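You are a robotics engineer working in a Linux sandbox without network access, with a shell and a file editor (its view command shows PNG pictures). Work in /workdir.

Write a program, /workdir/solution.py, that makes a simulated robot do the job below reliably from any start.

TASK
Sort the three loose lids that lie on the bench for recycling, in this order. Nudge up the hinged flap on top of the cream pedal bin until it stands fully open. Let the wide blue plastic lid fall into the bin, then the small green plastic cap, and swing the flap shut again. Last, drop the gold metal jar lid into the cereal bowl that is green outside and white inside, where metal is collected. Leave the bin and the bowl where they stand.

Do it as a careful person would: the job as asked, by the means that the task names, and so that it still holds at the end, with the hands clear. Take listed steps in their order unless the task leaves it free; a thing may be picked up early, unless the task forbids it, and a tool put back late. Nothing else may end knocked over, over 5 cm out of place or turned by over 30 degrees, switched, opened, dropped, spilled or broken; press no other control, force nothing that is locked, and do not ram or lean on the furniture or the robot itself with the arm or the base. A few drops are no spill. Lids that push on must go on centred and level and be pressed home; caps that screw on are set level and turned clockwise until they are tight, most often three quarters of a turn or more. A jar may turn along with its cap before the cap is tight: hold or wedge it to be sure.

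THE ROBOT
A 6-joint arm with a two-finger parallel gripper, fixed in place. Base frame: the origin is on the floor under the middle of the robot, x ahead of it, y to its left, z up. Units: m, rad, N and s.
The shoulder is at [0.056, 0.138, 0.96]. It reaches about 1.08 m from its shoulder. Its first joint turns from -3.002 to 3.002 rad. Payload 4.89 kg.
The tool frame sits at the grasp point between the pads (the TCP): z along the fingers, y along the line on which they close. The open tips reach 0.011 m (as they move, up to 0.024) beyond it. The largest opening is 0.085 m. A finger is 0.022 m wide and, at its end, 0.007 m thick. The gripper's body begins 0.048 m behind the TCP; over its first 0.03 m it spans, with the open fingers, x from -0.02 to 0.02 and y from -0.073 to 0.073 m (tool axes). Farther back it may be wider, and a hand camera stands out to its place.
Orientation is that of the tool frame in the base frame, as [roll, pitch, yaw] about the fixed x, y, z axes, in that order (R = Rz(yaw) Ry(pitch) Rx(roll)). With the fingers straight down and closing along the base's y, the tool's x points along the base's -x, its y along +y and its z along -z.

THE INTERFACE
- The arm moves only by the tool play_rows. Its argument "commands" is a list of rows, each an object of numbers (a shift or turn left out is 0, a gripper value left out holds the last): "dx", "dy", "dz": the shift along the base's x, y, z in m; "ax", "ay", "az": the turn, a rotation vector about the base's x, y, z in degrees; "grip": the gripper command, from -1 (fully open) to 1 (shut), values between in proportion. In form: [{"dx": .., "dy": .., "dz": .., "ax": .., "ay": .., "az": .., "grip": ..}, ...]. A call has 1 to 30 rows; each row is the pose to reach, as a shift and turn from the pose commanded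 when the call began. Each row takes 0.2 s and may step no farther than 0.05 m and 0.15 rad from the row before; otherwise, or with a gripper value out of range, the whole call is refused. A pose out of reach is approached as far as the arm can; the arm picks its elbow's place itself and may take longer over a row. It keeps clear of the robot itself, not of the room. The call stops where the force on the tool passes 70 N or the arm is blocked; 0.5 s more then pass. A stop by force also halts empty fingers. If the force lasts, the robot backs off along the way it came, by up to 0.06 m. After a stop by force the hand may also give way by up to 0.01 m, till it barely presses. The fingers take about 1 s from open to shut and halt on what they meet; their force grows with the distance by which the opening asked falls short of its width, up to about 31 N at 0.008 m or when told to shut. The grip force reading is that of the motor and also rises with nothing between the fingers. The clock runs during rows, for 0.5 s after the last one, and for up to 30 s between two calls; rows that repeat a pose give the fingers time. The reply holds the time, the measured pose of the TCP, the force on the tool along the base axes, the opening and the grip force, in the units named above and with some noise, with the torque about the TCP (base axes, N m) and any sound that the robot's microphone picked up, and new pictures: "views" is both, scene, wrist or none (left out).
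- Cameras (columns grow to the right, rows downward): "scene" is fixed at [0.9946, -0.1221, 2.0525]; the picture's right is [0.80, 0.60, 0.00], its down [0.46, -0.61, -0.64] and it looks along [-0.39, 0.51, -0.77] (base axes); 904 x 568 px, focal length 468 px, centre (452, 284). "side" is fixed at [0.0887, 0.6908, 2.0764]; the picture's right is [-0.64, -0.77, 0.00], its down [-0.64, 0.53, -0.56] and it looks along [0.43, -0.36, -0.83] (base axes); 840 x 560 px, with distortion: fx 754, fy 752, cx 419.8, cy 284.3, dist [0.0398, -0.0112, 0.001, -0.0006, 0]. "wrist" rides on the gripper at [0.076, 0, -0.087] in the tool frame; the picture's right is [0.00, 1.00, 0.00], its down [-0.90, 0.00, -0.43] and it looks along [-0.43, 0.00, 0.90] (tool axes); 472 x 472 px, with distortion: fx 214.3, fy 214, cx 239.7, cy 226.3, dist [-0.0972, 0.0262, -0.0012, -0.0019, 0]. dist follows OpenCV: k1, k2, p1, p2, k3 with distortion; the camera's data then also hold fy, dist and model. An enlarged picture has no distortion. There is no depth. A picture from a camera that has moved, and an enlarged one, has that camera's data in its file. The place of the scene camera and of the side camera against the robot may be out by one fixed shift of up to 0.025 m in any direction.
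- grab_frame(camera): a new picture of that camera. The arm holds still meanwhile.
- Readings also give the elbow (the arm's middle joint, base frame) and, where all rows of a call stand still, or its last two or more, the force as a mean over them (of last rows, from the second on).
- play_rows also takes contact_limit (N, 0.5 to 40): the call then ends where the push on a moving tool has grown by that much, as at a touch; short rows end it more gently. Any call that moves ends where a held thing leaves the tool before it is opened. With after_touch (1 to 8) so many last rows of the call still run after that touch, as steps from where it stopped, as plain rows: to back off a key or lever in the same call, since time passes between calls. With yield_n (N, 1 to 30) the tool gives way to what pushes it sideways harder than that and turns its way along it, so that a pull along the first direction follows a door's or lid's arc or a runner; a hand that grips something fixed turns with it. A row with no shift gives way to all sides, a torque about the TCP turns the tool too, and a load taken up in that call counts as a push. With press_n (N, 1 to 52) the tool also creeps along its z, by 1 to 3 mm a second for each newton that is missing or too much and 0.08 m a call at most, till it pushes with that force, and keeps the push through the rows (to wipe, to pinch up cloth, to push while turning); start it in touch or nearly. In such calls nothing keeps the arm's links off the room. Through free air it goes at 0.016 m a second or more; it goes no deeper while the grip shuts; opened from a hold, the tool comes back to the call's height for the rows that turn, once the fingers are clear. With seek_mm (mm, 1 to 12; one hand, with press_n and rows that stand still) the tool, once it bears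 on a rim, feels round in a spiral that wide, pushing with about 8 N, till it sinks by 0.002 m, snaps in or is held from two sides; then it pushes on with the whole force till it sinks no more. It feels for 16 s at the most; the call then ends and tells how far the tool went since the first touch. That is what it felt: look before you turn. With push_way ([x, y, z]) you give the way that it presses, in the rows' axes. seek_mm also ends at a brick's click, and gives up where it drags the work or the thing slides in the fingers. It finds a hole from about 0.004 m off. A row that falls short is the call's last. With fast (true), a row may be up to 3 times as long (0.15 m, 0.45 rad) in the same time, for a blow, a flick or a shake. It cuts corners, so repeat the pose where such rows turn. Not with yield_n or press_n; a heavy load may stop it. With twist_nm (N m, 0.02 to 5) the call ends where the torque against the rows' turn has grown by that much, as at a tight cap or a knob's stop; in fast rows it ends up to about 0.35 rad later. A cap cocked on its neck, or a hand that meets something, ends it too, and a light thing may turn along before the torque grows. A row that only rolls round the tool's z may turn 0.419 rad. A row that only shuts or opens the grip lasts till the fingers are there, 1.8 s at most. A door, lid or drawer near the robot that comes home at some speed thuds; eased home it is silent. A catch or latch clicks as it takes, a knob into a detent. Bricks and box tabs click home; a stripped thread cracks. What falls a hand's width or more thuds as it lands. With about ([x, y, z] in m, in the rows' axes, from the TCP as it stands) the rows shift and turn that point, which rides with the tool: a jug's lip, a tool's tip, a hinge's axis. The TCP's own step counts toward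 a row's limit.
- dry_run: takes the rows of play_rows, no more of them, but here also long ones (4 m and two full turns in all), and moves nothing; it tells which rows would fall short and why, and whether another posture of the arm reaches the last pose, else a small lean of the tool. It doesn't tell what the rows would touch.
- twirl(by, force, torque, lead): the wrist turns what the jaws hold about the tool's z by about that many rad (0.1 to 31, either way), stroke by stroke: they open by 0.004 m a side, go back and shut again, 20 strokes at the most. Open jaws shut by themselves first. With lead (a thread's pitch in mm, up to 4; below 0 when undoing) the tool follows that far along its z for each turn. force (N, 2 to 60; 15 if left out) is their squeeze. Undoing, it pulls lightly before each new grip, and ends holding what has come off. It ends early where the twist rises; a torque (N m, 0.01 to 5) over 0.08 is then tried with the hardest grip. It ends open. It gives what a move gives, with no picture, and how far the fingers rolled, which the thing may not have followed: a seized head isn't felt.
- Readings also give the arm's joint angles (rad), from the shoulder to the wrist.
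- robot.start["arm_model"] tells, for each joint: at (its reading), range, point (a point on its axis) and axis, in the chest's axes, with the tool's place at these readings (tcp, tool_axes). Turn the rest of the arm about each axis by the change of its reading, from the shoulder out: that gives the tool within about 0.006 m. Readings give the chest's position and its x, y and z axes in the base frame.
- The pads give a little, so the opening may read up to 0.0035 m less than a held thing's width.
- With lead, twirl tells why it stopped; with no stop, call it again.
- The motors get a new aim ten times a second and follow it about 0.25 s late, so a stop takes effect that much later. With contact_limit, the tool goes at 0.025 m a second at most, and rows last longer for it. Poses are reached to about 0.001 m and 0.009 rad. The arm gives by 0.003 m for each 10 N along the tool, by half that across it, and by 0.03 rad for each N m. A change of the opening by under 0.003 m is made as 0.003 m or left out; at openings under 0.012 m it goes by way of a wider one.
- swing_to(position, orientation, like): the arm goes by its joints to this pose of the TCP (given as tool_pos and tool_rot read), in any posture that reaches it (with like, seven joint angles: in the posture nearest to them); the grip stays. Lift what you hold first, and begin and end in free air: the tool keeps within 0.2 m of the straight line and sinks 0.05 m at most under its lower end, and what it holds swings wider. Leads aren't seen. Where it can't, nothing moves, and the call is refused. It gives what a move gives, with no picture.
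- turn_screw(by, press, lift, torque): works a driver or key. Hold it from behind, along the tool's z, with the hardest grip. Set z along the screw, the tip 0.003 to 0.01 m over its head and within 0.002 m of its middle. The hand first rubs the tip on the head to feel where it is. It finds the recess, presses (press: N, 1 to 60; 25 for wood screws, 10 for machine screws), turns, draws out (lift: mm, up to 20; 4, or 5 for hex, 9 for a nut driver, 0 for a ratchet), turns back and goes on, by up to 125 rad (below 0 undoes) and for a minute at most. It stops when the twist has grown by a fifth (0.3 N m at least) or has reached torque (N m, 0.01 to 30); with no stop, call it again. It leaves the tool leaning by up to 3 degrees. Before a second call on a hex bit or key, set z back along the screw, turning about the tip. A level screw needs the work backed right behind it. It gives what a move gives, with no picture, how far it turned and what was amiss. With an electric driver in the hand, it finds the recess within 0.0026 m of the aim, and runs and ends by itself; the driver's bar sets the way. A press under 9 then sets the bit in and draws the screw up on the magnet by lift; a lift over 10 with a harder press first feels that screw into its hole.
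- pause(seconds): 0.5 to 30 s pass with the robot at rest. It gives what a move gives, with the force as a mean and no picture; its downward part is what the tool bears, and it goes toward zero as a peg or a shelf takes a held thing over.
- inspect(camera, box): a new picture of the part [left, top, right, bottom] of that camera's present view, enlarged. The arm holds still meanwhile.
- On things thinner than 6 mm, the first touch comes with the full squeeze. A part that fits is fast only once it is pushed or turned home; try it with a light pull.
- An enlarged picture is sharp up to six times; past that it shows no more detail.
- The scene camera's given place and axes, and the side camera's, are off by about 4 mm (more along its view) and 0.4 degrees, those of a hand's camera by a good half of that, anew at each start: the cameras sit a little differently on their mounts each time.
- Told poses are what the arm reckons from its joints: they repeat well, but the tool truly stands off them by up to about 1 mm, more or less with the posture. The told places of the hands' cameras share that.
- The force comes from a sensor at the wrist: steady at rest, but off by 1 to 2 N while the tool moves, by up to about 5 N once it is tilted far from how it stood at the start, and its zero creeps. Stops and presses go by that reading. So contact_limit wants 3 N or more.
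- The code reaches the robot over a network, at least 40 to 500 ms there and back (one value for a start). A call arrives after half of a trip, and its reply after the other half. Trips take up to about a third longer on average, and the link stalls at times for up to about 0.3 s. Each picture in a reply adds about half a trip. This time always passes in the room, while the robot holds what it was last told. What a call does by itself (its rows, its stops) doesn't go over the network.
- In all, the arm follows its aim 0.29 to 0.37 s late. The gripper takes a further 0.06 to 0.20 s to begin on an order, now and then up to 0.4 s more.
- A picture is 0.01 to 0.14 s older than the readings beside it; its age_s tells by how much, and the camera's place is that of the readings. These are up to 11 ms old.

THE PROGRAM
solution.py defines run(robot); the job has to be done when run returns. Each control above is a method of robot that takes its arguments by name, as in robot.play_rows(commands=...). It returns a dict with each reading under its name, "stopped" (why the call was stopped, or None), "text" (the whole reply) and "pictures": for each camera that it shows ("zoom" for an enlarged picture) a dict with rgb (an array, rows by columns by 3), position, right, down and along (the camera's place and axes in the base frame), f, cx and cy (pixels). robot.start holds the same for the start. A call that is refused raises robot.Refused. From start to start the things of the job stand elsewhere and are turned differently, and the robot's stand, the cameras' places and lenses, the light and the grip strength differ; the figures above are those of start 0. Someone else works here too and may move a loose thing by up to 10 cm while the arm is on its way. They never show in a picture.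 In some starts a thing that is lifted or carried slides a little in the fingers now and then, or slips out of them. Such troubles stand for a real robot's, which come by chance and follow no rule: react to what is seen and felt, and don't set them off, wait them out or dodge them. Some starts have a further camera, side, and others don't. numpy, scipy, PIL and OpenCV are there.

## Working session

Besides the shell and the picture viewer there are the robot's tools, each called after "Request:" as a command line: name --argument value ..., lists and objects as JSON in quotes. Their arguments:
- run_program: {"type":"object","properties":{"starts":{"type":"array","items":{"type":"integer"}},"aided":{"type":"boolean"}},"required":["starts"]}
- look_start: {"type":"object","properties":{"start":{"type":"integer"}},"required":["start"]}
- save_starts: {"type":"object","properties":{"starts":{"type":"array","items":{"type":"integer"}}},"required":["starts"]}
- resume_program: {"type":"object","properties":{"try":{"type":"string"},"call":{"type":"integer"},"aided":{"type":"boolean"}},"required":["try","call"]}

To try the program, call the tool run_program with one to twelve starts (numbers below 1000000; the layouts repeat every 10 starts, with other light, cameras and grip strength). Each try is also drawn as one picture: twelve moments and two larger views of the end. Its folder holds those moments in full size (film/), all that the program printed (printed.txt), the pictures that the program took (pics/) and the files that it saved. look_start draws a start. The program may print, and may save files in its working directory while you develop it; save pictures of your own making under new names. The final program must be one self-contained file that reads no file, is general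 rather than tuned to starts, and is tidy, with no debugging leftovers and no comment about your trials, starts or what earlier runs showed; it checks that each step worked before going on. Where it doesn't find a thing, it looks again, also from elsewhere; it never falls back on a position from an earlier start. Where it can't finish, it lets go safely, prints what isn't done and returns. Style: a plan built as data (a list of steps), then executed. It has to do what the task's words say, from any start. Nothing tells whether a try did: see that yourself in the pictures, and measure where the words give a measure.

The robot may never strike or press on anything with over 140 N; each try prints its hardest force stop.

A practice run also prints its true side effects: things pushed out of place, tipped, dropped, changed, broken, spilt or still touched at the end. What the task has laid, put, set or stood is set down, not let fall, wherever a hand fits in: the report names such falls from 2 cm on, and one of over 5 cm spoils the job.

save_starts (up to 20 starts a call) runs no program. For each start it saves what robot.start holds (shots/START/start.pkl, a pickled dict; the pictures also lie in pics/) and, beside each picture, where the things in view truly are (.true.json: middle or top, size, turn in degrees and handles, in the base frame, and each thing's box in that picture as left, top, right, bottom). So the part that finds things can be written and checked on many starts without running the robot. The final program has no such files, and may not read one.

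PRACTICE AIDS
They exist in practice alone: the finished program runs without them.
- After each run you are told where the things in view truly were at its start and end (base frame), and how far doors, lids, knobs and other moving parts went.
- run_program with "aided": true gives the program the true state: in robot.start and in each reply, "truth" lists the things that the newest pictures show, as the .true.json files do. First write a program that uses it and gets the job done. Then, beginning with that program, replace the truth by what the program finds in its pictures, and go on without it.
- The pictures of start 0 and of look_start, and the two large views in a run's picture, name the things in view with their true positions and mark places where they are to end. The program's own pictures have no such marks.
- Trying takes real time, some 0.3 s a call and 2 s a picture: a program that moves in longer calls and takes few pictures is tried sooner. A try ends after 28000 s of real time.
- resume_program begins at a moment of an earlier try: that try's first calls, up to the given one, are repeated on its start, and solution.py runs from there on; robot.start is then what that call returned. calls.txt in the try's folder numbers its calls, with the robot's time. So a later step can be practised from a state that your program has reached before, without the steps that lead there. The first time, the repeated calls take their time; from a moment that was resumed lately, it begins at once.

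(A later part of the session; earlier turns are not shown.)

Request:
run_program --starts '[750,751,752,753,754,755,756,757,758,759]'

```text
start 750: the program ran to its end; ended at 323 s after 159 calls; force stops 0; side effects: none; picture: runs/050_start750/film.png
truly, at the start (base frame, m): pedal bin lid middle [0.48, 0.482, 1.263], turned to -0.0 degrees (shut 0.0, open 94.0); lid middle [0.834, 0.127, 0.913], turned -45.0 degrees; pedal bin middle [0.481, 0.481, 1.072], turned -135.0 degrees; lid middle [0.665, 0.24, 0.909], turned -45.0 degrees; lid middle [0.764, 0.198, 0.907], turned -45.0 degrees; cereal bowl middle [0.938, 0.351, 0.934], turned 68.0 degrees
truly, at the end (base frame, m): pedal bin lid middle [0.48, 0.482, 1.263], turned to -0.0 degrees (shut 0.0, open 94.0); pedal bin middle [0.481, 0.481, 1.072], turned -135.0 degrees; lid middle [0.94, 0.353, 0.915], turned -37.0 degrees; cereal bowl middle [0.938, 0.351, 0.934], turned 68.0 degrees; kitchen scale tare button middle [1.032, 0.473, 0.919], slid to -0.0 (shut 0.0, open 0.002); mug middle [1.054, 0.163, 0.947], turned 155.0 degrees; sink stopper middle [1.124, 0.304, 0.917], turned -45.0 degrees; kettle lid middle [0.823, 0.704, 1.115], turned to -0.0 degrees (shut 0.0, open 82.0); kitchen scale middle [1.054, 0.573, 0.909], turned -45.0 degrees; measuring jug middle [1.209, 0.46, 0.972], turned -45.0 degrees; kettle middle [0.804, 0.724, 1.014], turned 135.0 degrees; mug middle [0.622, 0.58, 0.947], turned -75.0 degrees
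truly, parts that move: pedal bin lid turns from 0 (shut) to 94 (open) degrees: -0 at the start, -0 to 94 on the way, -0 at the end; kitchen scale tare button slides from 0 (shut) to 2 (open) mm: -0 at the start, -0 to -0 on the way, -0 at the end; kettle lid turns from 0 (shut) to 82 (open) degrees: -0 at the start, -0 to -0 on the way, -0 at the end; pedal turns from 0 (shut) to 6 (open) degrees: -0 at the start, -0 to -0 on the way, -0 at the end; toaster browning dial turns from 0 (shut) to 250 (open) degrees: 100 at the start, 100 to 100 on the way, 100 at the end; toaster cancel button slides from 0 (shut) to 2 (open) mm: -0 at the start, -0 to -0 on the way, -0 at the end; toaster lever slides from 0 (shut) to 76 (open) mm: -0 at the start, -0 to -0 on the way, -0 at the end
Trying to let the blue lid fall into the bin: it slipped out of the fingers.
All steps are done.

start 751: the program ran to its end; ended at 307 s after 156 calls; force stops 0; side effects: none; picture: runs/050_start751/film.png
truly, at the start (base frame, m): pedal bin lid middle [0.623, -0.268, 1.263], turned to -0.0 degrees (shut 0.0, open 94.0); lid middle [0.269, -0.622, 0.913], turned -135.0 degrees; pedal bin middle [0.622, -0.269, 1.072], turned 135.0 degrees; lid middle [0.382, -0.453, 0.909], turned -135.0 degrees; lid middle [0.339, -0.552, 0.907], turned -135.0 degrees; cereal bowl middle [0.61, -0.578, 0.934], turned 126.0 degrees; pedal middle [0.728, -0.163, 0.939], turned to -0.0 degrees (shut 0.0, open 6.0)
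truly, at the end (base frame, m): pedal bin lid middle [0.623, -0.268, 1.263], turned to -0.0 degrees (shut 0.0, open 94.0); pedal bin middle [0.622, -0.269, 1.072], turned 135.0 degrees; lid middle [0.611, -0.578, 0.915], turned -115.0 degrees; cereal bowl middle [0.61, -0.578, 0.934], turned 126.0 degrees; kettle lid middle [0.845, -0.611, 1.115], turned to -0.0 degrees (shut 0.0, open 82.0); kitchen scale tare button middle [0.614, -0.82, 0.919], slid to -0.0 (shut 0.0, open 0.002); mug middle [0.721, -0.41, 0.947], turned -165.0 degrees; kettle middle [0.865, -0.591, 1.014], turned 45.0 degrees; kitchen scale middle [0.714, -0.841, 0.909], turned -135.0 degrees; kettle base middle [0.843, -0.614, 0.911], turned 45.0 degrees; sink stopper middle [0.445, -0.912, 0.917], turned -135.0 degrees; mug middle [0.304, -0.841, 0.947], turned 65.0 degrees; measuring jug middle [0.601, -0.997, 0.972], turned -135.0 degrees; kettle base plug middle [0.925, -0.826, 1.06], turned -135.0 degrees
truly, parts that move: pedal bin lid turns from 0 (shut) to 94 (open) degrees: -0 at the start, -0 to 94 on the way, -0 at the end; pedal turns from 0 (shut) to 6 (open) degrees: -0 at the start, -0 to -0 on the way, -0 at the end; kettle lid turns from 0 (shut) to 82 (open) degrees: -0 at the start, -0 to -0 on the way, -0 at the end; kitchen scale tare button slides from 0 (shut) to 2 (open) mm: -0 at the start, -0 to -0 on the way, -0 at the end; towel drawer slides from 0 (shut) to 380 (open) mm: 0 at the start, 0 to 0 on the way, 0 at the end; kettle switch turns from 0 (shut) to 14 (open) degrees: 0 at the start, 0 to 0 on the way, 0 at the end; toaster browning dial turns from 0 (shut) to 250 (open) degrees: 100 at the start, 100 to 100 on the way, 100 at the end; toaster cancel button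 slides from 0 (shut) to 2 (open) mm: -0 at the start, -0 to -0 on the way, -0 at the end
Trying to let the green cap fall into the bin: the green cap did not come up with the hand.
All steps are done.

start 752: the program ran to its end; ended at 274 s after 134 calls; force stops 0; side effects: none; picture: runs/050_start752/film.png
truly, at the start (base frame, m): pedal bin lid middle [0.515, 0.517, 1.263], turned to -0.0 degrees (shut 0.0, open 94.0); lid middle [0.87, 0.163, 0.913], turned -45.0 degrees; pedal bin middle [0.516, 0.516, 1.072], turned -135.0 degrees; lid middle [0.7, 0.276, 0.909], turned -45.0 degrees; lid middle [0.799, 0.233, 0.907], turned -45.0 degrees; cereal bowl middle [0.873, 0.416, 0.934], turned 59.0 degrees
truly, at the end (base frame, m): pedal bin lid middle [0.515, 0.517, 1.263], turned to -0.0 degrees (shut 0.0, open 94.0); pedal bin middle [0.516, 0.516, 1.072], turned -135.0 degrees; lid middle [0.876, 0.417, 0.915], turned -30.0 degrees; cereal bowl middle [0.873, 0.416, 0.934], turned 59.0 degrees; mug middle [1.089, 0.198, 0.947], turned 155.0 degrees; kitchen scale tare button middle [1.067, 0.508, 0.919], slid to -0.0 (shut 0.0, open 0.002); sink stopper middle [1.16, 0.339, 0.917], turned -45.0 degrees; mug middle [0.658, 0.615, 0.947], turned -75.0 degrees; kettle lid middle [0.858, 0.739, 1.115], turned to -0.0 degrees (shut 0.0, open 82.0); kitchen scale middle [1.089, 0.608, 0.909], turned -45.0 degrees
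truly, parts that move: pedal bin lid turns from 0 (shut) to 94 (open) degrees: -0 at the start, -0 to 94 on the way, -0 at the end; kettle lid turns from 0 (shut) to 82 (open) degrees: -0 at the start, -0 to -0 on the way, -0 at the end; kitchen scale tare button slides from 0 (shut) to 2 (open) mm: -0 at the start, -0 to -0 on the way, -0 at the end; pedal turns from 0 (shut) to 6 (open) degrees: -0 at the start, -0 to -0 on the way, -0 at the end; toaster browning dial turns from 0 (shut) to 250 (open) degrees: 100 at the start, 100 to 100 on the way, 100 at the end; toaster cancel button slides from 0 (shut) to 2 (open) mm: -0 at the start, -0 to -0 on the way, -0 at the end; toaster lever slides from 0 (shut) to 76 (open) mm: -0 at the start, -0 to -0 on the way, -0 at the end; cutlery drawer slides from 0 (shut) to 380 (open) mm: 0.1 at the start, 0.1 to 0.1 on the way, 0.1 at the end
All steps are done.

start 753: the program ran to its end; ended at 273 s after 128 calls; force stops 0; side effects: none; picture: runs/050_start753/film.png
truly, at the start (base frame, m): pedal bin lid middle [0.674, 0.132, 1.263], turned to -0.0 degrees (shut 0.0, open 94.0); lid middle [0.73, -0.35, 0.913], turned -90.0 degrees; pedal bin middle [0.674, 0.131, 1.072], turned 176.0 degrees; lid middle [0.69, -0.15, 0.909], turned -90.0 degrees; lid middle [0.73, -0.25, 0.907], turned -90.0 degrees; cereal bowl middle [0.927, -0.249, 0.934], turned 66.0 degrees; pedal middle [0.684, 0.281, 0.939], turned to -0.0 degrees (shut 0.0, open 6.0)
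truly, at the end (base frame, m): pedal bin lid middle [0.674, 0.132, 1.263], turned to -0.0 degrees (shut 0.0, open 94.0); pedal bin middle [0.674, 0.131, 1.072], turned 176.0 degrees; lid middle [0.939, -0.254, 0.92], turned -83.0 degrees; cereal bowl middle [0.927, -0.249, 0.934], turned 66.0 degrees; mug middle [0.91, -0.48, 0.947], turned 110.0 degrees; sink stopper middle [1.06, -0.43, 0.917], turned -90.0 degrees; kitchen scale tare button middle [1.114, -0.245, 0.919], slid to -0.0 (shut 0.0, open 0.002); measuring jug middle [1.23, -0.38, 0.972], turned -90.0 degrees; kitchen scale middle [1.2, -0.19, 0.909], turned -90.0 degrees
truly, parts that move: pedal bin lid turns from 0 (shut) to 94 (open) degrees: -0 at the start, -0 to 94 on the way, -0 at the end; pedal turns from 0 (shut) to 6 (open) degrees: -0 at the start, -0 to -0 on the way, -0 at the end; kitchen scale tare button slides from 0 (shut) to 2 (open) mm: -0 at the start, -0 to -0 on the way, -0 at the end; kettle lid turns from 0 (shut) to 82 (open) degrees: -0 at the start, -0 to -0 on the way, -0 at the end; toaster browning dial turns from 0 (shut) to 250 (open) degrees: 100 at the start, 100 to 100 on the way, 100 at the end; toaster cancel button slides from 0 (shut) to 2 (open) mm: -0 at the start, -0 to -0 on the way, -0 at the end; cutlery drawer slides from 0 (shut) to 380 (open) mm: 0.1 at the start, 0.1 to 0.1 on the way, 0.1 at the end; towel drawer slides from 0 (shut) to 380 (open) mm: 0 at the start, 0 to 0 on the way, 0 at the end
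All steps are done.

start 754: the program ran to its end; ended at 262 s after 130 calls; force stops 0; side effects: none; picture: runs/050_start754/film.png
truly, at the start (base frame, m): pedal bin lid middle [0.515, 0.446, 1.263], turned to -0.0 degrees (shut 0.0, open 94.0); lid middle [0.87, 0.092, 0.913], turned -45.0 degrees; pedal bin middle [0.516, 0.445, 1.072], turned -135.0 degrees; lid middle [0.7, 0.205, 0.909], turned -45.0 degrees; lid middle [0.799, 0.163, 0.907], turned -45.0 degrees; cereal bowl middle [0.81, 0.347, 0.934], turned -143.0 degrees
truly, at the end (base frame, m): pedal bin lid middle [0.515, 0.446, 1.263], turned to -0.0 degrees (shut 0.0, open 94.0); pedal bin middle [0.516, 0.445, 1.072], turned -135.0 degrees; lid middle [0.813, 0.346, 0.915], turned -32.0 degrees; cereal bowl middle [0.81, 0.347, 0.934], turned -143.0 degrees; kitchen scale tare button middle [1.067, 0.438, 0.919], slid to -0.0 (shut 0.0, open 0.002); mug middle [1.089, 0.127, 0.947], turned 155.0 degrees; kettle lid middle [0.858, 0.668, 1.115], turned to -0.0 degrees (shut 0.0, open 82.0); mug middle [0.658, 0.544, 0.947], turned -75.0 degrees; sink stopper middle [1.16, 0.269, 0.917], turned -45.0 degrees; kitchen scale middle [1.089, 0.537, 0.909], turned -45.0 degrees; kettle middle [0.839, 0.688, 1.014], turned 135.0 degrees
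truly, parts that move: pedal bin lid turns from 0 (shut) to 94 (open) degrees: -0 at the start, -0 to 94 on the way, -0 at the end; kettle lid turns from 0 (shut) to 82 (open) degrees: -0 at the start, -0 to -0 on the way, -0 at the end; kitchen scale tare button slides from 0 (shut) to 2 (open) mm: -0 at the start, -0 to -0 on the way, -0 at the end; pedal turns from 0 (shut) to 6 (open) degrees: -0 at the start, -0 to -0 on the way, -0 at the end; toaster browning dial turns from 0 (shut) to 250 (open) degrees: 100 at the start, 100 to 100 on the way, 100 at the end; toaster cancel button slides from 0 (shut) to 2 (open) mm: -0 at the start, -0 to -0 on the way, -0 at the end; toaster lever slides from 0 (shut) to 76 (open) mm: -0 at the start, -0 to -0 on the way, -0 at the end; kettle switch turns from 0 (shut) to 14 (open) degrees: 0 at the start, 0 to 0 on the way, 0 at the end
All steps are done.

start 755: the program ran to its end; ended at 256 s after 128 calls; force stops 0; side effects: none; picture: runs/050_start755/film.png
truly, at the start (base frame, m): pedal bin lid middle [0.404, 0.533, 1.263], turned to -0.0 degrees (shut 0.0, open 94.0); lid middle [0.87, 0.163, 0.913], turned -45.0 degrees; pedal bin middle [0.405, 0.532, 1.072], turned -138.0 degrees; lid middle [0.7, 0.276, 0.909], turned -45.0 degrees; lid middle [0.799, 0.233, 0.907], turned -45.0 degrees; cereal bowl middle [0.81, 0.447, 0.934], turned 88.0 degrees
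truly, at the end (base frame, m): pedal bin lid middle [0.404, 0.533, 1.263], turned to -0.0 degrees (shut 0.0, open 94.0); pedal bin middle [0.405, 0.532, 1.072], turned -138.0 degrees; lid middle [0.813, 0.448, 0.915], turned -29.0 degrees; cereal bowl middle [0.81, 0.447, 0.934], turned 88.0 degrees; mug middle [0.658, 0.615, 0.947], turned -75.0 degrees; kettle lid middle [0.858, 0.739, 1.115], turned to -0.0 degrees (shut 0.0, open 82.0); kitchen scale tare button middle [1.067, 0.508, 0.919], slid to -0.0 (shut 0.0, open 0.002); mug middle [1.089, 0.198, 0.947], turned 155.0 degrees
truly, parts that move: pedal bin lid turns from 0 (shut) to 94 (open) degrees: -0 at the start, -0 to 94 on the way, -0 at the end; kettle lid turns from 0 (shut) to 82 (open) degrees: -0 at the start, -0 to -0 on the way, -0 at the end; kitchen scale tare button slides from 0 (shut) to 2 (open) mm: -0 at the start, -0 to -0 on the way, -0 at the end; towel drawer slides from 0 (shut) to 380 (open) mm: 0 at the start, 0 to 0 on the way, 0 at the end; pedal turns from 0 (shut) to 6 (open) degrees: -0 at the start, -0 to -0 on the way, -0 at the end; toaster browning dial turns from 0 (shut) to 250 (open) degrees: 100 at the start, 100 to 100 on the way, 100 at the end; toaster cancel button slides from 0 (shut) to 2 (open) mm: -0 at the start, -0 to -0 on the way, -0 at the end; kettle switch turns from 0 (shut) to 14 (open) degrees: 0 at the start, 0 to 0 on the way, 0 at the end
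All steps are done.

start 756: the program ran to its end; ended at 253 s after 130 calls; force stops 0; side effects: none; picture: runs/050_start756/film.png
truly, at the start (base frame, m): pedal bin lid middle [0.672, 0.05, 1.263], turned to -0.0 degrees (shut 0.0, open 94.0); lid middle [0.73, -0.5, 0.913], turned -90.0 degrees; pedal bin middle [0.672, 0.051, 1.072], turned -10.0 degrees; lid middle [0.69, -0.3, 0.909], turned -90.0 degrees; lid middle [0.73, -0.4, 0.907], turned -90.0 degrees; cereal bowl middle [0.938, -0.405, 0.934], turned -43.0 degrees; pedal middle [0.646, -0.097, 0.939], turned to -0.0 degrees (shut 0.0, open 6.0)
truly, at the end (base frame, m): pedal bin lid middle [0.672, 0.05, 1.263], turned to -0.0 degrees (shut 0.0, open 94.0); pedal bin middle [0.672, 0.051, 1.072], turned -10.0 degrees; lid middle [0.94, -0.408, 0.915], turned -89.0 degrees; cereal bowl middle [0.938, -0.405, 0.934], turned -43.0 degrees; mug middle [0.91, -0.63, 0.947], turned 110.0 degrees; kitchen scale tare button middle [1.114, -0.395, 0.919], slid to -0.0 (shut 0.0, open 0.002); sink stopper middle [1.06, -0.58, 0.917], turned -90.0 degrees; measuring jug middle [1.23, -0.53, 0.972], turned -90.0 degrees; kitchen scale middle [1.2, -0.34, 0.909], turned -90.0 degrees; kettle lid middle [1.129, -0.085, 1.115], turned to -0.0 degrees (shut 0.0, open 82.0)
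truly, parts that move: pedal bin lid turns from 0 (shut) to 94 (open) degrees: -0 at the start, -0 to 94 on the way, -0 at the end; pedal turns from 0 (shut) to 6 (open) degrees: -0 at the start, -0 to -0 on the way, -0 at the end; kitchen scale tare button slides from 0 (shut) to 2 (open) mm: -0 at the start, -0 to -0 on the way, -0 at the end; kettle lid turns from 0 (shut) to 82 (open) degrees: -0 at the start, -0 to -0 on the way, -0 at the end; cutlery drawer slides from 0 (shut) to 380 (open) mm: 0.1 at the start, 0.1 to 0.1 on the way, 0.1 at the end; towel drawer slides from 0 (shut) to 380 (open) mm: 0 at the start, 0 to 0 on the way, 0 at the end
All steps are done.

start 757: the program ran to its end; ended at 261 s after 134 calls; force stops 0; side effects: none; picture: runs/050_start757/film.png
truly, at the start (base frame, m): pedal bin lid middle [0.48, 0.482, 1.263], turned to -0.0 degrees (shut 0.0, open 94.0); lid middle [0.834, 0.127, 0.913], turned -45.0 degrees; pedal bin middle [0.481, 0.481, 1.072], turned -135.0 degrees; lid middle [0.665, 0.24, 0.909], turned -45.0 degrees; lid middle [0.764, 0.198, 0.907], turned -45.0 degrees; cereal bowl middle [0.905, 0.362, 0.934], turned -122.0 degrees
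truly, at the end (base frame, m): pedal bin lid middle [0.48, 0.481, 1.263], turned to -0.0 degrees (shut 0.0, open 94.0); pedal bin middle [0.481, 0.481, 1.072], turned -135.0 degrees; lid middle [0.908, 0.362, 0.915], turned -31.0 degrees; cereal bowl middle [0.905, 0.362, 0.934], turned -122.0 degrees; mug middle [1.054, 0.163, 0.947], turned 155.0 degrees; kitchen scale tare button middle [1.032, 0.473, 0.919], slid to -0.0 (shut 0.0, open 0.002); sink stopper middle [1.124, 0.304, 0.917], turned -45.0 degrees; kitchen scale middle [1.054, 0.573, 0.909], turned -45.0 degrees; measuring jug middle [1.209, 0.46, 0.972], turned -45.0 degrees; kettle lid middle [0.823, 0.704, 1.115], turned to -0.0 degrees (shut 0.0, open 82.0)
truly, parts that move: pedal bin lid turns from 0 (shut) to 94 (open) degrees: -0 at the start, -0 to 94 on the way, -0 at the end; kitchen scale tare button slides from 0 (shut) to 2 (open) mm: -0 at the start, -0 to -0 on the way, -0 at the end; kettle lid turns from 0 (shut) to 82 (open) degrees: -0 at the start, -0 to -0 on the way, -0 at the end; pedal turns from 0 (shut) to 6 (open) degrees: -0 at the start, -0 to -0 on the way, -0 at the end; toaster browning dial turns from 0 (shut) to 250 (open) degrees: 100 at the start, 100 to 100 on the way, 100 at the end; toaster cancel button slides from 0 (shut) to 2 (open) mm: -0 at the start, -0 to -0 on the way, -0 at the end; toaster lever slides from 0 (shut) to 76 (open) mm: -0 at the start, -0 to -0 on the way, -0 at the end; cutlery drawer slides from 0 (shut) to 380 (open) mm: 0.1 at the start, 0.1 to 0.1 on the way, 0.1 at the end
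All steps are done.

start 758: the program ran to its end; ended at 279 s after 128 calls; force stops 0; side effects: none; picture: runs/050_start758/film.png
truly, at the start (base frame, m): pedal bin lid middle [0.438, 0.499, 1.263], turned to -0.0 degrees (shut 0.0, open 94.0); lid middle [0.87, 0.163, 0.913], turned -45.0 degrees; pedal bin middle [0.438, 0.5, 1.072], turned 47.0 degrees; lid middle [0.7, 0.276, 0.909], turned -45.0 degrees; lid middle [0.799, 0.233, 0.907], turned -45.0 degrees; cereal bowl middle [0.908, 0.447, 0.934], turned 86.0 degrees; pedal middle [0.547, 0.398, 0.939], turned to -0.0 degrees (shut 0.0, open 6.0)
truly, at the end (base frame, m): pedal bin lid middle [0.438, 0.499, 1.263], turned to -0.0 degrees (shut 0.0, open 94.0); pedal bin middle [0.438, 0.5, 1.072], turned 47.0 degrees; lid middle [0.91, 0.448, 0.915], turned -26.0 degrees; cereal bowl middle [0.908, 0.447, 0.934], turned 86.0 degrees; kitchen scale tare button middle [1.067, 0.508, 0.919], slid to -0.0 (shut 0.0, open 0.002); mug middle [1.089, 0.198, 0.947], turned 155.0 degrees; kettle lid middle [0.858, 0.739, 1.115], turned to -0.0 degrees (shut 0.0, open 82.0); sink stopper middle [1.16, 0.339, 0.917], turned -45.0 degrees; pedal middle [0.547, 0.398, 0.939], turned to -0.0 degrees (shut 0.0, open 6.0); kitchen scale middle [1.089, 0.608, 0.909], turned -45.0 degrees; mug middle [0.658, 0.615, 0.947], turned -75.0 degrees; kettle middle [0.839, 0.759, 1.014], turned 135.0 degrees; measuring jug middle [1.245, 0.495, 0.972], turned -45.0 degrees; kettle base middle [0.861, 0.737, 0.911], turned 135.0 degrees
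truly, parts that move: pedal bin lid turns from 0 (shut) to 94 (open) degrees: -0 at the start, -0 to 94 on the way, -0 at the end; pedal turns from 0 (shut) to 6 (open) degrees: -0 at the start, -0 to -0 on the way, -0 at the end; kettle lid turns from 0 (shut) to 82 (open) degrees: -0 at the start, -0 to -0 on the way, -0 at the end; kitchen scale tare button slides from 0 (shut) to 2 (open) mm: -0 at the start, -0 to -0 on the way, -0 at the end; cutlery drawer slides from 0 (shut) to 380 (open) mm: 0.1 at the start, 0.1 to 0.1 on the way, 0.1 at the end; towel drawer slides from 0 (shut) to 380 (open) mm: 0 at the start, 0 to 0 on the way, 0 at the end; kettle switch turns from 0 (shut) to 14 (open) degrees: 0 at the start, 0 to 0 on the way, 0 at the end
All steps are done.

start 759: the program ran to its end; ended at 255 s after 133 calls; force stops 0; side effects: none; picture: runs/050_start759/film.png
truly, at the start (base frame, m): pedal bin lid middle [0.445, 0.517, 1.263], turned to -0.0 degrees (shut 0.0, open 94.0); lid middle [0.799, 0.163, 0.913], turned -45.0 degrees; pedal bin middle [0.445, 0.516, 1.072], turned -135.0 degrees; lid middle [0.629, 0.276, 0.909], turned -45.0 degrees; lid middle [0.728, 0.233, 0.907], turned -45.0 degrees; cereal bowl middle [0.849, 0.438, 0.934], turned 42.0 degrees
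truly, at the end (base frame, m): pedal bin lid middle [0.445, 0.517, 1.263], turned to -0.0 degrees (shut 0.0, open 94.0); pedal bin middle [0.445, 0.516, 1.072], turned -135.0 degrees; lid middle [0.851, 0.439, 0.915], turned -27.0 degrees; cereal bowl middle [0.849, 0.438, 0.934], turned 42.0 degrees; kitchen scale tare button middle [0.996, 0.508, 0.919], slid to -0.0 (shut 0.0, open 0.002); mug middle [1.018, 0.198, 0.947], turned 155.0 degrees; sink stopper middle [1.089, 0.339, 0.917], turned -45.0 degrees; kettle lid middle [0.788, 0.739, 1.115], turned to -0.0 degrees (shut 0.0, open 82.0); kitchen scale middle [1.018, 0.608, 0.909], turned -45.0 degrees; measuring jug middle [1.174, 0.495, 0.972], turned -45.0 degrees; mug middle [0.587, 0.615, 0.947], turned -75.0 degrees; kettle middle [0.768, 0.759, 1.014], turned 135.0 degrees
truly, parts that move: pedal bin lid turns from 0 (shut) to 94 (open) degrees: -0 at the start, -0 to 94 on the way, -0 at the end; kettle lid turns from 0 (shut) to 82 (open) degrees: -0 at the start, -0 to -0 on the way, -0 at the end; kitchen scale tare button slides from 0 (shut) to 2 (open) mm: -0 at the start, -0 to -0 on the way, -0 at the end; pedal turns from 0 (shut) to 6 (open) degrees: -0 at the start, -0 to -0 on the way, -0 at the end; toaster browning dial turns from 0 (shut) to 250 (open) degrees: 100 at the start, 100 to 100 on the way, 100 at the end; toaster cancel button slides from 0 (shut) to 2 (open) mm: -0 at the start, -0 to -0 on the way, -0 at the end; toaster lever slides from 0 (shut) to 76 (open) mm: -0 at the start, -0 to -0 on the way, -0 at the end; kettle switch turns from 0 (shut) to 14 (open) degrees: 0 at the start, 0 to 0 on the way, 0 at the end
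All steps are done.
```

View /workdir/runs/050_start750/film.png

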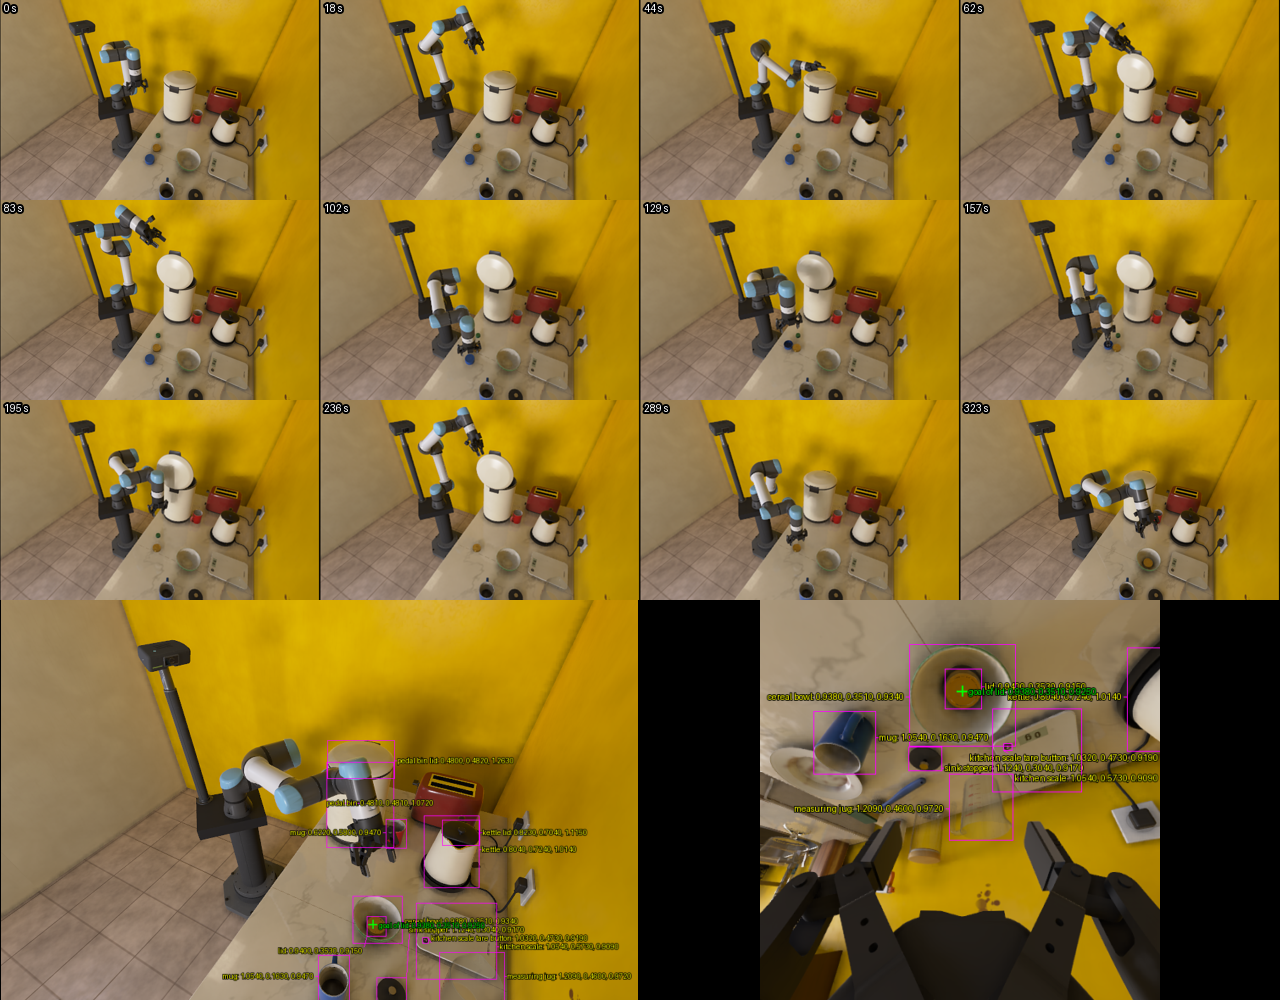

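Request:
run_program --starts '[860,861,862,863,864,865,866,867,868,869]'

```text
start 860: the program ran to its end; ended at 375 s after 178 calls; force stops 0; side effects: none; picture: runs/051_start860/film.png
truly, at the start (base frame, m): pedal bin lid middle [0.48, 0.482, 1.263], turned to -0.0 degrees (shut 0.0, open 94.0); lid middle [0.834, 0.127, 0.913], turned -45.0 degrees; pedal bin middle [0.481, 0.481, 1.072], turned -135.0 degrees; lid middle [0.665, 0.24, 0.909], turned -45.0 degrees; lid middle [0.764, 0.198, 0.907], turned -45.0 degrees; cereal bowl middle [0.938, 0.351, 0.934], turned 68.0 degrees
truly, at the end (base frame, m): pedal bin lid middle [0.48, 0.482, 1.263], turned to -0.0 degrees (shut 0.0, open 94.0); pedal bin middle [0.481, 0.481, 1.072], turned -135.0 degrees; lid middle [0.94, 0.35, 0.915], turned -35.0 degrees; cereal bowl middle [0.938, 0.351, 0.934], turned 68.0 degrees; kitchen scale tare button middle [1.032, 0.473, 0.919], slid to -0.0 (shut 0.0, open 0.002); mug middle [1.054, 0.163, 0.947], turned 155.0 degrees; sink stopper middle [1.124, 0.304, 0.917], turned -45.0 degrees; kettle lid middle [0.823, 0.704, 1.115], turned to -0.0 degrees (shut 0.0, open 82.0); kitchen scale middle [1.054, 0.573, 0.909], turned -45.0 degrees; measuring jug middle [1.209, 0.46, 0.972], turned -45.0 degrees; kettle middle [0.804, 0.724, 1.014], turned 135.0 degrees
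truly, parts that move: pedal bin lid turns from 0 (shut) to 94 (open) degrees: -0 at the start, -0 to 94 on the way, -0 at the end; kitchen scale tare button slides from 0 (shut) to 2 (open) mm: -0 at the start, -0 to -0 on the way, -0 at the end; kettle lid turns from 0 (shut) to 82 (open) degrees: -0 at the start, -0 to -0 on the way, -0 at the end; pedal turns from 0 (shut) to 6 (open) degrees: -0 at the start, -0 to -0 on the way, -0 at the end; toaster browning dial turns from 0 (shut) to 250 (open) degrees: 100 at the start, 100 to 100 on the way, 100 at the end; toaster cancel button slides from 0 (shut) to 2 (open) mm: -0 at the start, -0 to -0 on the way, -0 at the end; toaster lever slides from 0 (shut) to 76 (open) mm: -0 at the start, -0 to -0 on the way, -0 at the end; cutlery drawer slides from 0 (shut) to 380 (open) mm: 0.1 at the start, 0.1 to 0.1 on the way, 0.1 at the end
Trying to let the blue lid fall into the bin: the blue lid did not come up with the hand.
Trying to let the blue lid fall into the bin: the blue lid did not come up with the hand.
All steps are done.

start 861: the program ran to its end; ended at 345 s after 152 calls; force stops 0; side effects: none; picture: runs/051_start861/film.png
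truly, at the start (base frame, m): pedal bin lid middle [0.623, -0.268, 1.263], turned to -0.0 degrees (shut 0.0, open 94.0); lid middle [0.269, -0.622, 0.913], turned -135.0 degrees; pedal bin middle [0.622, -0.269, 1.072], turned 135.0 degrees; lid middle [0.382, -0.453, 0.909], turned -135.0 degrees; lid middle [0.339, -0.552, 0.907], turned -135.0 degrees; cereal bowl middle [0.61, -0.578, 0.934], turned 126.0 degrees; pedal middle [0.728, -0.163, 0.939], turned to -0.0 degrees (shut 0.0, open 6.0)
truly, at the end (base frame, m): pedal bin lid middle [0.623, -0.268, 1.263], turned to -0.0 degrees (shut 0.0, open 94.0); pedal bin middle [0.622, -0.269, 1.072], turned 135.0 degrees; lid middle [0.61, -0.579, 0.915], turned -115.0 degrees; cereal bowl middle [0.61, -0.578, 0.934], turned 126.0 degrees; kettle lid middle [0.845, -0.611, 1.115], turned to -0.0 degrees (shut 0.0, open 82.0); kitchen scale tare button middle [0.614, -0.82, 0.919], slid to -0.0 (shut 0.0, open 0.002); mug middle [0.721, -0.41, 0.947], turned -165.0 degrees; kettle middle [0.865, -0.591, 1.014], turned 45.0 degrees; kitchen scale middle [0.714, -0.841, 0.909], turned -135.0 degrees; kettle base middle [0.843, -0.614, 0.911], turned 45.0 degrees; sink stopper middle [0.445, -0.912, 0.917], turned -135.0 degrees; mug middle [0.304, -0.841, 0.947], turned 65.0 degrees; measuring jug middle [0.601, -0.997, 0.972], turned -135.0 degrees; kettle base plug middle [0.925, -0.826, 1.06], turned -135.0 degrees
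truly, parts that move: pedal bin lid turns from 0 (shut) to 94 (open) degrees: -0 at the start, -0 to 94 on the way, -0 at the end; pedal turns from 0 (shut) to 6 (open) degrees: -0 at the start, -0 to -0 on the way, -0 at the end; kettle lid turns from 0 (shut) to 82 (open) degrees: -0 at the start, -0 to -0 on the way, -0 at the end; kitchen scale tare button slides from 0 (shut) to 2 (open) mm: -0 at the start, -0 to -0 on the way, -0 at the end; kettle switch turns from 0 (shut) to 14 (open) degrees: 0 at the start, 0 to 0 on the way, 0 at the end; towel drawer slides from 0 (shut) to 380 (open) mm: 0 at the start, 0 to 0 on the way, 0 at the end; toaster browning dial turns from 0 (shut) to 250 (open) degrees: 100 at the start, 100 to 100 on the way, 100 at the end; toaster cancel button slides from 0 (shut) to 2 (open) mm: -0 at the start, -0 to -0 on the way, -0 at the end
Trying to let the green cap fall into the bin: the green cap did not come up with the hand.
All steps are done.

start 862: the program ran to its end; ended at 282 s after 132 calls; force stops 0; side effects: none; picture: runs/051_start862/film.png
truly, at the start (base frame, m): pedal bin lid middle [0.515, 0.517, 1.263], turned to -0.0 degrees (shut 0.0, open 94.0); lid middle [0.87, 0.163, 0.913], turned -45.0 degrees; pedal bin middle [0.516, 0.516, 1.072], turned -135.0 degrees; lid middle [0.7, 0.276, 0.909], turned -45.0 degrees; lid middle [0.799, 0.233, 0.907], turned -45.0 degrees; cereal bowl middle [0.873, 0.416, 0.934], turned 59.0 degrees
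truly, at the end (base frame, m): pedal bin lid middle [0.515, 0.517, 1.263], turned to -0.0 degrees (shut 0.0, open 94.0); pedal bin middle [0.516, 0.516, 1.072], turned -135.0 degrees; lid middle [0.876, 0.417, 0.915], turned -30.0 degrees; cereal bowl middle [0.873, 0.416, 0.934], turned 59.0 degrees; mug middle [1.089, 0.198, 0.947], turned 155.0 degrees; kitchen scale tare button middle [1.067, 0.508, 0.919], slid to -0.0 (shut 0.0, open 0.002); sink stopper middle [1.16, 0.339, 0.917], turned -45.0 degrees; mug middle [0.658, 0.615, 0.947], turned -75.0 degrees; kettle lid middle [0.858, 0.739, 1.115], turned to -0.0 degrees (shut 0.0, open 82.0); kitchen scale middle [1.089, 0.608, 0.909], turned -45.0 degrees
truly, parts that move: pedal bin lid turns from 0 (shut) to 94 (open) degrees: -0 at the start, -0 to 94 on the way, -0 at the end; kettle lid turns from 0 (shut) to 82 (open) degrees: -0 at the start, -0 to -0 on the way, -0 at the end; kitchen scale tare button slides from 0 (shut) to 2 (open) mm: -0 at the start, -0 to -0 on the way, -0 at the end; pedal turns from 0 (shut) to 6 (open) degrees: -0 at the start, -0 to -0 on the way, -0 at the end; toaster browning dial turns from 0 (shut) to 250 (open) degrees: 100 at the start, 100 to 100 on the way, 100 at the end; toaster cancel button slides from 0 (shut) to 2 (open) mm: -0 at the start, -0 to -0 on the way, -0 at the end; toaster lever slides from 0 (shut) to 76 (open) mm: -0 at the start, -0 to -0 on the way, -0 at the end; cutlery drawer slides from 0 (shut) to 380 (open) mm: 0.1 at the start, 0.1 to 0.1 on the way, 0.1 at the end
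All steps are done.

start 863: the program ran to its end; ended at 245 s after 129 calls; force stops 0; side effects: none; picture: runs/051_start863/film.png
truly, at the start (base frame, m): pedal bin lid middle [0.674, 0.132, 1.263], turned to -0.0 degrees (shut 0.0, open 94.0); lid middle [0.73, -0.35, 0.913], turned -90.0 degrees; pedal bin middle [0.674, 0.131, 1.072], turned 176.0 degrees; lid middle [0.69, -0.15, 0.909], turned -90.0 degrees; lid middle [0.73, -0.25, 0.907], turned -90.0 degrees; cereal bowl middle [0.927, -0.249, 0.934], turned 66.0 degrees; pedal middle [0.684, 0.281, 0.939], turned to -0.0 degrees (shut 0.0, open 6.0)
truly, at the end (base frame, m): pedal bin lid middle [0.674, 0.132, 1.263], turned to -0.0 degrees (shut 0.0, open 94.0); pedal bin middle [0.674, 0.131, 1.072], turned 176.0 degrees; lid middle [0.93, -0.251, 0.915], turned -84.0 degrees; cereal bowl middle [0.927, -0.249, 0.934], turned 66.0 degrees; mug middle [0.91, -0.48, 0.947], turned 110.0 degrees; sink stopper middle [1.06, -0.43, 0.917], turned -90.0 degrees; kitchen scale tare button middle [1.114, -0.245, 0.919], slid to -0.0 (shut 0.0, open 0.002); measuring jug middle [1.23, -0.38, 0.972], turned -90.0 degrees; kitchen scale middle [1.2, -0.19, 0.909], turned -90.0 degrees
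truly, parts that move: pedal bin lid turns from 0 (shut) to 94 (open) degrees: -0 at the start, -0 to 94 on the way, -0 at the end; pedal turns from 0 (shut) to 6 (open) degrees: -0 at the start, -0 to -0 on the way, -0 at the end; kitchen scale tare button slides from 0 (shut) to 2 (open) mm: -0 at the start, -0 to -0 on the way, -0 at the end; kettle lid turns from 0 (shut) to 82 (open) degrees: -0 at the start, -0 to -0 on the way, -0 at the end; toaster browning dial turns from 0 (shut) to 250 (open) degrees: 100 at the start, 100 to 100 on the way, 100 at the end; toaster cancel button slides from 0 (shut) to 2 (open) mm: -0 at the start, -0 to -0 on the way, -0 at the end; cutlery drawer slides from 0 (shut) to 380 (open) mm: 0.1 at the start, 0.1 to 0.1 on the way, 0.1 at the end; towel drawer slides from 0 (shut) to 380 (open) mm: 0 at the start, 0 to 0 on the way, 0 at the end
All steps are done.

start 864: the program ran to its end; ended at 251 s after 131 calls; force stops 0; side effects: none; picture: runs/051_start864/film.png
truly, at the start (base frame, m): pedal bin lid middle [0.515, 0.446, 1.263], turned to -0.0 degrees (shut 0.0, open 94.0); lid middle [0.87, 0.092, 0.913], turned -45.0 degrees; pedal bin middle [0.516, 0.445, 1.072], turned -135.0 degrees; lid middle [0.7, 0.205, 0.909], turned -45.0 degrees; lid middle [0.799, 0.163, 0.907], turned -45.0 degrees; cereal bowl middle [0.81, 0.347, 0.934], turned -143.0 degrees
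truly, at the end (base frame, m): pedal bin lid middle [0.515, 0.446, 1.263], turned to -0.0 degrees (shut 0.0, open 94.0); pedal bin middle [0.516, 0.445, 1.072], turned -135.0 degrees; lid middle [0.814, 0.347, 0.916], turned -31.0 degrees; cereal bowl middle [0.81, 0.347, 0.934], turned -143.0 degrees; kitchen scale tare button middle [1.067, 0.438, 0.919], slid to -0.0 (shut 0.0, open 0.002); mug middle [1.089, 0.127, 0.947], turned 155.0 degrees; kettle lid middle [0.858, 0.668, 1.115], turned to -0.0 degrees (shut 0.0, open 82.0); mug middle [0.658, 0.544, 0.947], turned -75.0 degrees; sink stopper middle [1.16, 0.269, 0.917], turned -45.0 degrees; kitchen scale middle [1.089, 0.537, 0.909], turned -45.0 degrees; kettle middle [0.839, 0.688, 1.014], turned 135.0 degrees
truly, parts that move: pedal bin lid turns from 0 (shut) to 94 (open) degrees: -0 at the start, -0 to 94 on the way, -0 at the end; kettle lid turns from 0 (shut) to 82 (open) degrees: -0 at the start, -0 to -0 on the way, -0 at the end; kitchen scale tare button slides from 0 (shut) to 2 (open) mm: -0 at the start, -0 to -0 on the way, -0 at the end; pedal turns from 0 (shut) to 6 (open) degrees: -0 at the start, -0 to -0 on the way, -0 at the end; toaster browning dial turns from 0 (shut) to 250 (open) degrees: 100 at the start, 100 to 100 on the way, 100 at the end; toaster cancel button slides from 0 (shut) to 2 (open) mm: -0 at the start, -0 to -0 on the way, -0 at the end; toaster lever slides from 0 (shut) to 76 (open) mm: -0 at the start, -0 to -0 on the way, -0 at the end; towel drawer slides from 0 (shut) to 380 (open) mm: 0 at the start, 0 to 0 on the way, 0 at the end
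All steps are done.

start 865: the program ran to its end; ended at 256 s after 132 calls; force stops 0; side effects: none; picture: runs/051_start865/film.png
truly, at the start (base frame, m): pedal bin lid middle [0.404, 0.533, 1.263], turned to -0.0 degrees (shut 0.0, open 94.0); lid middle [0.87, 0.163, 0.913], turned -45.0 degrees; pedal bin middle [0.405, 0.532, 1.072], turned -138.0 degrees; lid middle [0.7, 0.276, 0.909], turned -45.0 degrees; lid middle [0.799, 0.233, 0.907], turned -45.0 degrees; cereal bowl middle [0.81, 0.447, 0.934], turned 88.0 degrees
truly, at the end (base frame, m): pedal bin lid middle [0.404, 0.533, 1.263], turned to -0.0 degrees (shut 0.0, open 94.0); pedal bin middle [0.405, 0.532, 1.072], turned -138.0 degrees; lid middle [0.813, 0.447, 0.915], turned -29.0 degrees; cereal bowl middle [0.81, 0.447, 0.934], turned 88.0 degrees; mug middle [0.658, 0.615, 0.947], turned -75.0 degrees; kettle lid middle [0.858, 0.739, 1.115], turned to -0.0 degrees (shut 0.0, open 82.0); kitchen scale tare button middle [1.067, 0.508, 0.919], slid to -0.0 (shut 0.0, open 0.002); mug middle [1.089, 0.198, 0.947], turned 155.0 degrees
truly, parts that move: pedal bin lid turns from 0 (shut) to 94 (open) degrees: -0 at the start, -0 to 94 on the way, -0 at the end; kettle lid turns from 0 (shut) to 82 (open) degrees: -0 at the start, -0 to -0 on the way, -0 at the end; kitchen scale tare button slides from 0 (shut) to 2 (open) mm: -0 at the start, -0 to -0 on the way, -0 at the end; towel drawer slides from 0 (shut) to 380 (open) mm: 0 at the start, 0 to 0 on the way, 0 at the end; pedal turns from 0 (shut) to 6 (open) degrees: -0 at the start, -0 to -0 on the way, -0 at the end; toaster browning dial turns from 0 (shut) to 250 (open) degrees: 100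 at the start, 100 to 100 on the way, 100 at the end; toaster cancel button slides from 0 (shut) to 2 (open) mm: -0 at the start, -0 to -0 on the way, -0 at the end; cutlery drawer slides from 0 (shut) to 380 (open) mm: 0.1 at the start, 0.1 to 0.1 on the way, 0.1 at the end
All steps are done.

start 866: the program ran to its end; ended at 250 s after 128 calls; force stops 0; side effects: none; picture: runs/051_start866/film.png
truly, at the start (base frame, m): pedal bin lid middle [0.672, 0.05, 1.263], turned to -0.0 degrees (shut 0.0, open 94.0); lid middle [0.73, -0.5, 0.913], turned -90.0 degrees; pedal bin middle [0.672, 0.051, 1.072], turned -10.0 degrees; lid middle [0.69, -0.3, 0.909], turned -90.0 degrees; lid middle [0.73, -0.4, 0.907], turned -90.0 degrees; cereal bowl middle [0.938, -0.405, 0.934], turned -43.0 degrees; pedal middle [0.646, -0.097, 0.939], turned to -0.0 degrees (shut 0.0, open 6.0)
truly, at the end (base frame, m): pedal bin lid middle [0.672, 0.05, 1.263], turned to -0.0 degrees (shut 0.0, open 94.0); pedal bin middle [0.672, 0.051, 1.072], turned -10.0 degrees; lid middle [0.94, -0.405, 0.915], turned -76.0 degrees; cereal bowl middle [0.938, -0.405, 0.934], turned -43.0 degrees; mug middle [0.91, -0.63, 0.947], turned 110.0 degrees; kitchen scale tare button middle [1.114, -0.395, 0.919], slid to -0.0 (shut 0.0, open 0.002); sink stopper middle [1.06, -0.58, 0.917], turned -90.0 degrees; measuring jug middle [1.23, -0.53, 0.972], turned -90.0 degrees; kitchen scale middle [1.2, -0.34, 0.909], turned -90.0 degrees; kettle lid middle [1.129, -0.085, 1.115], turned to -0.0 degrees (shut 0.0, open 82.0)
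truly, parts that move: pedal bin lid turns from 0 (shut) to 94 (open) degrees: -0 at the start, -0 to 94 on the way, -0 at the end; pedal turns from 0 (shut) to 6 (open) degrees: -0 at the start, -0 to -0 on the way, -0 at the end; kitchen scale tare button slides from 0 (shut) to 2 (open) mm: -0 at the start, -0 to -0 on the way, -0 at the end; kettle lid turns from 0 (shut) to 82 (open) degrees: -0 at the start, -0 to -0 on the way, -0 at the end; cutlery drawer slides from 0 (shut) to 380 (open) mm: 0.1 at the start, 0.1 to 0.1 on the way, 0.1 at the end; towel drawer slides from 0 (shut) to 380 (open) mm: 0 at the start, 0 to 0 on the way, 0 at the end
All steps are done.

start 867: the program ran to its end; ended at 264 s after 135 calls; force stops 0; side effects: none; picture: runs/051_start867/film.png
truly, at the start (base frame, m): pedal bin lid middle [0.48, 0.482, 1.263], turned to -0.0 degrees (shut 0.0, open 94.0); lid middle [0.834, 0.127, 0.913], turned -45.0 degrees; pedal bin middle [0.481, 0.481, 1.072], turned -135.0 degrees; lid middle [0.665, 0.24, 0.909], turned -45.0 degrees; lid middle [0.764, 0.198, 0.907], turned -45.0 degrees; cereal bowl middle [0.905, 0.362, 0.934], turned -122.0 degrees
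truly, at the end (base frame, m): pedal bin lid middle [0.48, 0.482, 1.263], turned to -0.0 degrees (shut 0.0, open 94.0); pedal bin middle [0.481, 0.481, 1.072], turned -135.0 degrees; lid middle [0.908, 0.363, 0.915], turned -32.0 degrees; cereal bowl middle [0.905, 0.362, 0.934], turned -122.0 degrees; mug middle [1.054, 0.163, 0.947], turned 155.0 degrees; kitchen scale tare button middle [1.032, 0.473, 0.919], slid to -0.0 (shut 0.0, open 0.002); sink stopper middle [1.124, 0.304, 0.917], turned -45.0 degrees; kitchen scale middle [1.054, 0.573, 0.909], turned -45.0 degrees; measuring jug middle [1.209, 0.46, 0.972], turned -45.0 degrees; kettle lid middle [0.823, 0.704, 1.115], turned to -0.0 degrees (shut 0.0, open 82.0)
truly, parts that move: pedal bin lid turns from 0 (shut) to 94 (open) degrees: -0 at the start, -0 to 94 on the way, -0 at the end; kitchen scale tare button slides from 0 (shut) to 2 (open) mm: -0 at the start, -0 to -0 on the way, -0 at the end; kettle lid turns from 0 (shut) to 82 (open) degrees: -0 at the start, -0 to -0 on the way, -0 at the end; pedal turns from 0 (shut) to 6 (open) degrees: -0 at the start, -0 to -0 on the way, -0 at the end; toaster browning dial turns from 0 (shut) to 250 (open) degrees: 100 at the start, 100 to 100 on the way, 100 at the end; toaster cancel button slides from 0 (shut) to 2 (open) mm: -0 at the start, -0 to -0 on the way, -0 at the end; toaster lever slides from 0 (shut) to 76 (open) mm: -0 at the start, -0 to -0 on the way, -0 at the end; cutlery drawer slides from 0 (shut) to 380 (open) mm: 0.1 at the start, 0.1 to 0.1 on the way, 0.1 at the end
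All steps are done.

start 868: the program ran to its end; ended at 288 s after 128 calls; force stops 0; side effects: none; picture: runs/051_start868/film.png
truly, at the start (base frame, m): pedal bin lid middle [0.438, 0.499, 1.263], turned to -0.0 degrees (shut 0.0, open 94.0); lid middle [0.87, 0.163, 0.913], turned -45.0 degrees; pedal bin middle [0.438, 0.5, 1.072], turned 47.0 degrees; lid middle [0.7, 0.276, 0.909], turned -45.0 degrees; lid middle [0.799, 0.233, 0.907], turned -45.0 degrees; cereal bowl middle [0.908, 0.447, 0.934], turned 86.0 degrees; pedal middle [0.547, 0.398, 0.939], turned to -0.0 degrees (shut 0.0, open 6.0)
truly, at the end (base frame, m): pedal bin lid middle [0.438, 0.499, 1.263], turned to -0.0 degrees (shut 0.0, open 94.0); pedal bin middle [0.438, 0.5, 1.072], turned 47.0 degrees; lid middle [0.915, 0.449, 0.918], turned -30.0 degrees; cereal bowl middle [0.908, 0.447, 0.934], turned 86.0 degrees; kettle lid middle [0.858, 0.739, 1.115], turned to -0.0 degrees (shut 0.0, open 82.0); kitchen scale tare button middle [1.067, 0.508, 0.919], slid to -0.0 (shut 0.0, open 0.002); mug middle [0.658, 0.615, 0.947], turned -75.0 degrees; kettle middle [0.839, 0.759, 1.014], turned 135.0 degrees; kitchen scale middle [1.089, 0.608, 0.909], turned -45.0 degrees; sink stopper middle [1.16, 0.339, 0.917], turned -45.0 degrees; mug middle [1.089, 0.198, 0.947], turned 155.0 degrees; kettle base middle [0.861, 0.737, 0.911], turned 135.0 degrees; pedal middle [0.547, 0.397, 0.939], turned to -0.0 degrees (shut 0.0, open 6.0); measuring jug middle [1.245, 0.495, 0.972], turned -45.0 degrees; kettle base plug middle [1.073, 0.819, 1.06], turned -45.0 degrees
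truly, parts that move: pedal bin lid turns from 0 (shut) to 94 (open) degrees: -0 at the start, -0 to 94 on the way, -0 at the end; pedal turns from 0 (shut) to 6 (open) degrees: -0 at the start, -0 to -0 on the way, -0 at the end; kettle lid turns from 0 (shut) to 82 (open) degrees: -0 at the start, -0 to -0 on the way, -0 at the end; kitchen scale tare button slides from 0 (shut) to 2 (open) mm: -0 at the start, -0 to -0 on the way, -0 at the end; cutlery drawer slides from 0 (shut) to 380 (open) mm: 0.1 at the start, 0.1 to 0.1 on the way, 0.1 at the end; towel drawer slides from 0 (shut) to 380 (open) mm: 0 at the start, 0 to 0 on the way, 0 at the end; kettle switch turns from 0 (shut) to 14 (open) degrees: 0 at the start, 0 to 0 on the way, 0 at the end
All steps are done.

start 869: the program ran to its end; ended at 256 s after 133 calls; force stops 0; side effects: none; picture: runs/051_start869/film.png
truly, at the start (base frame, m): pedal bin lid middle [0.445, 0.517, 1.263], turned to -0.0 degrees (shut 0.0, open 94.0); lid middle [0.799, 0.163, 0.913], turned -45.0 degrees; pedal bin middle [0.445, 0.516, 1.072], turned -135.0 degrees; lid middle [0.629, 0.276, 0.909], turned -45.0 degrees; lid middle [0.728, 0.233, 0.907], turned -45.0 degrees; cereal bowl middle [0.849, 0.438, 0.934], turned 42.0 degrees
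truly, at the end (base frame, m): pedal bin lid middle [0.445, 0.517, 1.263], turned to -0.0 degrees (shut 0.0, open 94.0); pedal bin middle [0.445, 0.516, 1.072], turned -135.0 degrees; lid middle [0.852, 0.439, 0.915], turned -27.0 degrees; cereal bowl middle [0.849, 0.438, 0.934], turned 42.0 degrees; kitchen scale tare button middle [0.996, 0.508, 0.919], slid to -0.0 (shut 0.0, open 0.002); mug middle [1.018, 0.198, 0.947], turned 155.0 degrees; sink stopper middle [1.089, 0.339, 0.917], turned -45.0 degrees; kettle lid middle [0.788, 0.739, 1.115], turned to -0.0 degrees (shut 0.0, open 82.0); kitchen scale middle [1.018, 0.608, 0.909], turned -45.0 degrees; measuring jug middle [1.174, 0.495, 0.972], turned -45.0 degrees; mug middle [0.587, 0.615, 0.947], turned -75.0 degrees; kettle middle [0.768, 0.759, 1.014], turned 135.0 degrees
truly, parts that move: pedal bin lid turns from 0 (shut) to 94 (open) degrees: -0 at the start, -0 to 94 on the way, -0 at the end; kitchen scale tare button slides from 0 (shut) to 2 (open) mm: -0 at the start, -0 to -0 on the way, -0 at the end; kettle lid turns from 0 (shut) to 82 (open) degrees: -0 at the start, -0 to -0 on the way, -0 at the end; pedal turns from 0 (shut) to 6 (open) degrees: -0 at the start, -0 to -0 on the way, -0 at the end; toaster browning dial turns from 0 (shut) to 250 (open) degrees: 100 at the start, 100 to 100 on the way, 100 at the end; toaster cancel button slides from 0 (shut) to 2 (open) mm: -0 at the start, -0 to -0 on the way, -0 at the end; toaster lever slides from 0 (shut) to 76 (open) mm: -0 at the start, -0 to -0 on the way, -0 at the end; cutlery drawer slides from 0 (shut) to 380 (open) mm: 0.1 at the start, 0.1 to 0.1 on the way, 0.1 at the end
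All steps are done.
```

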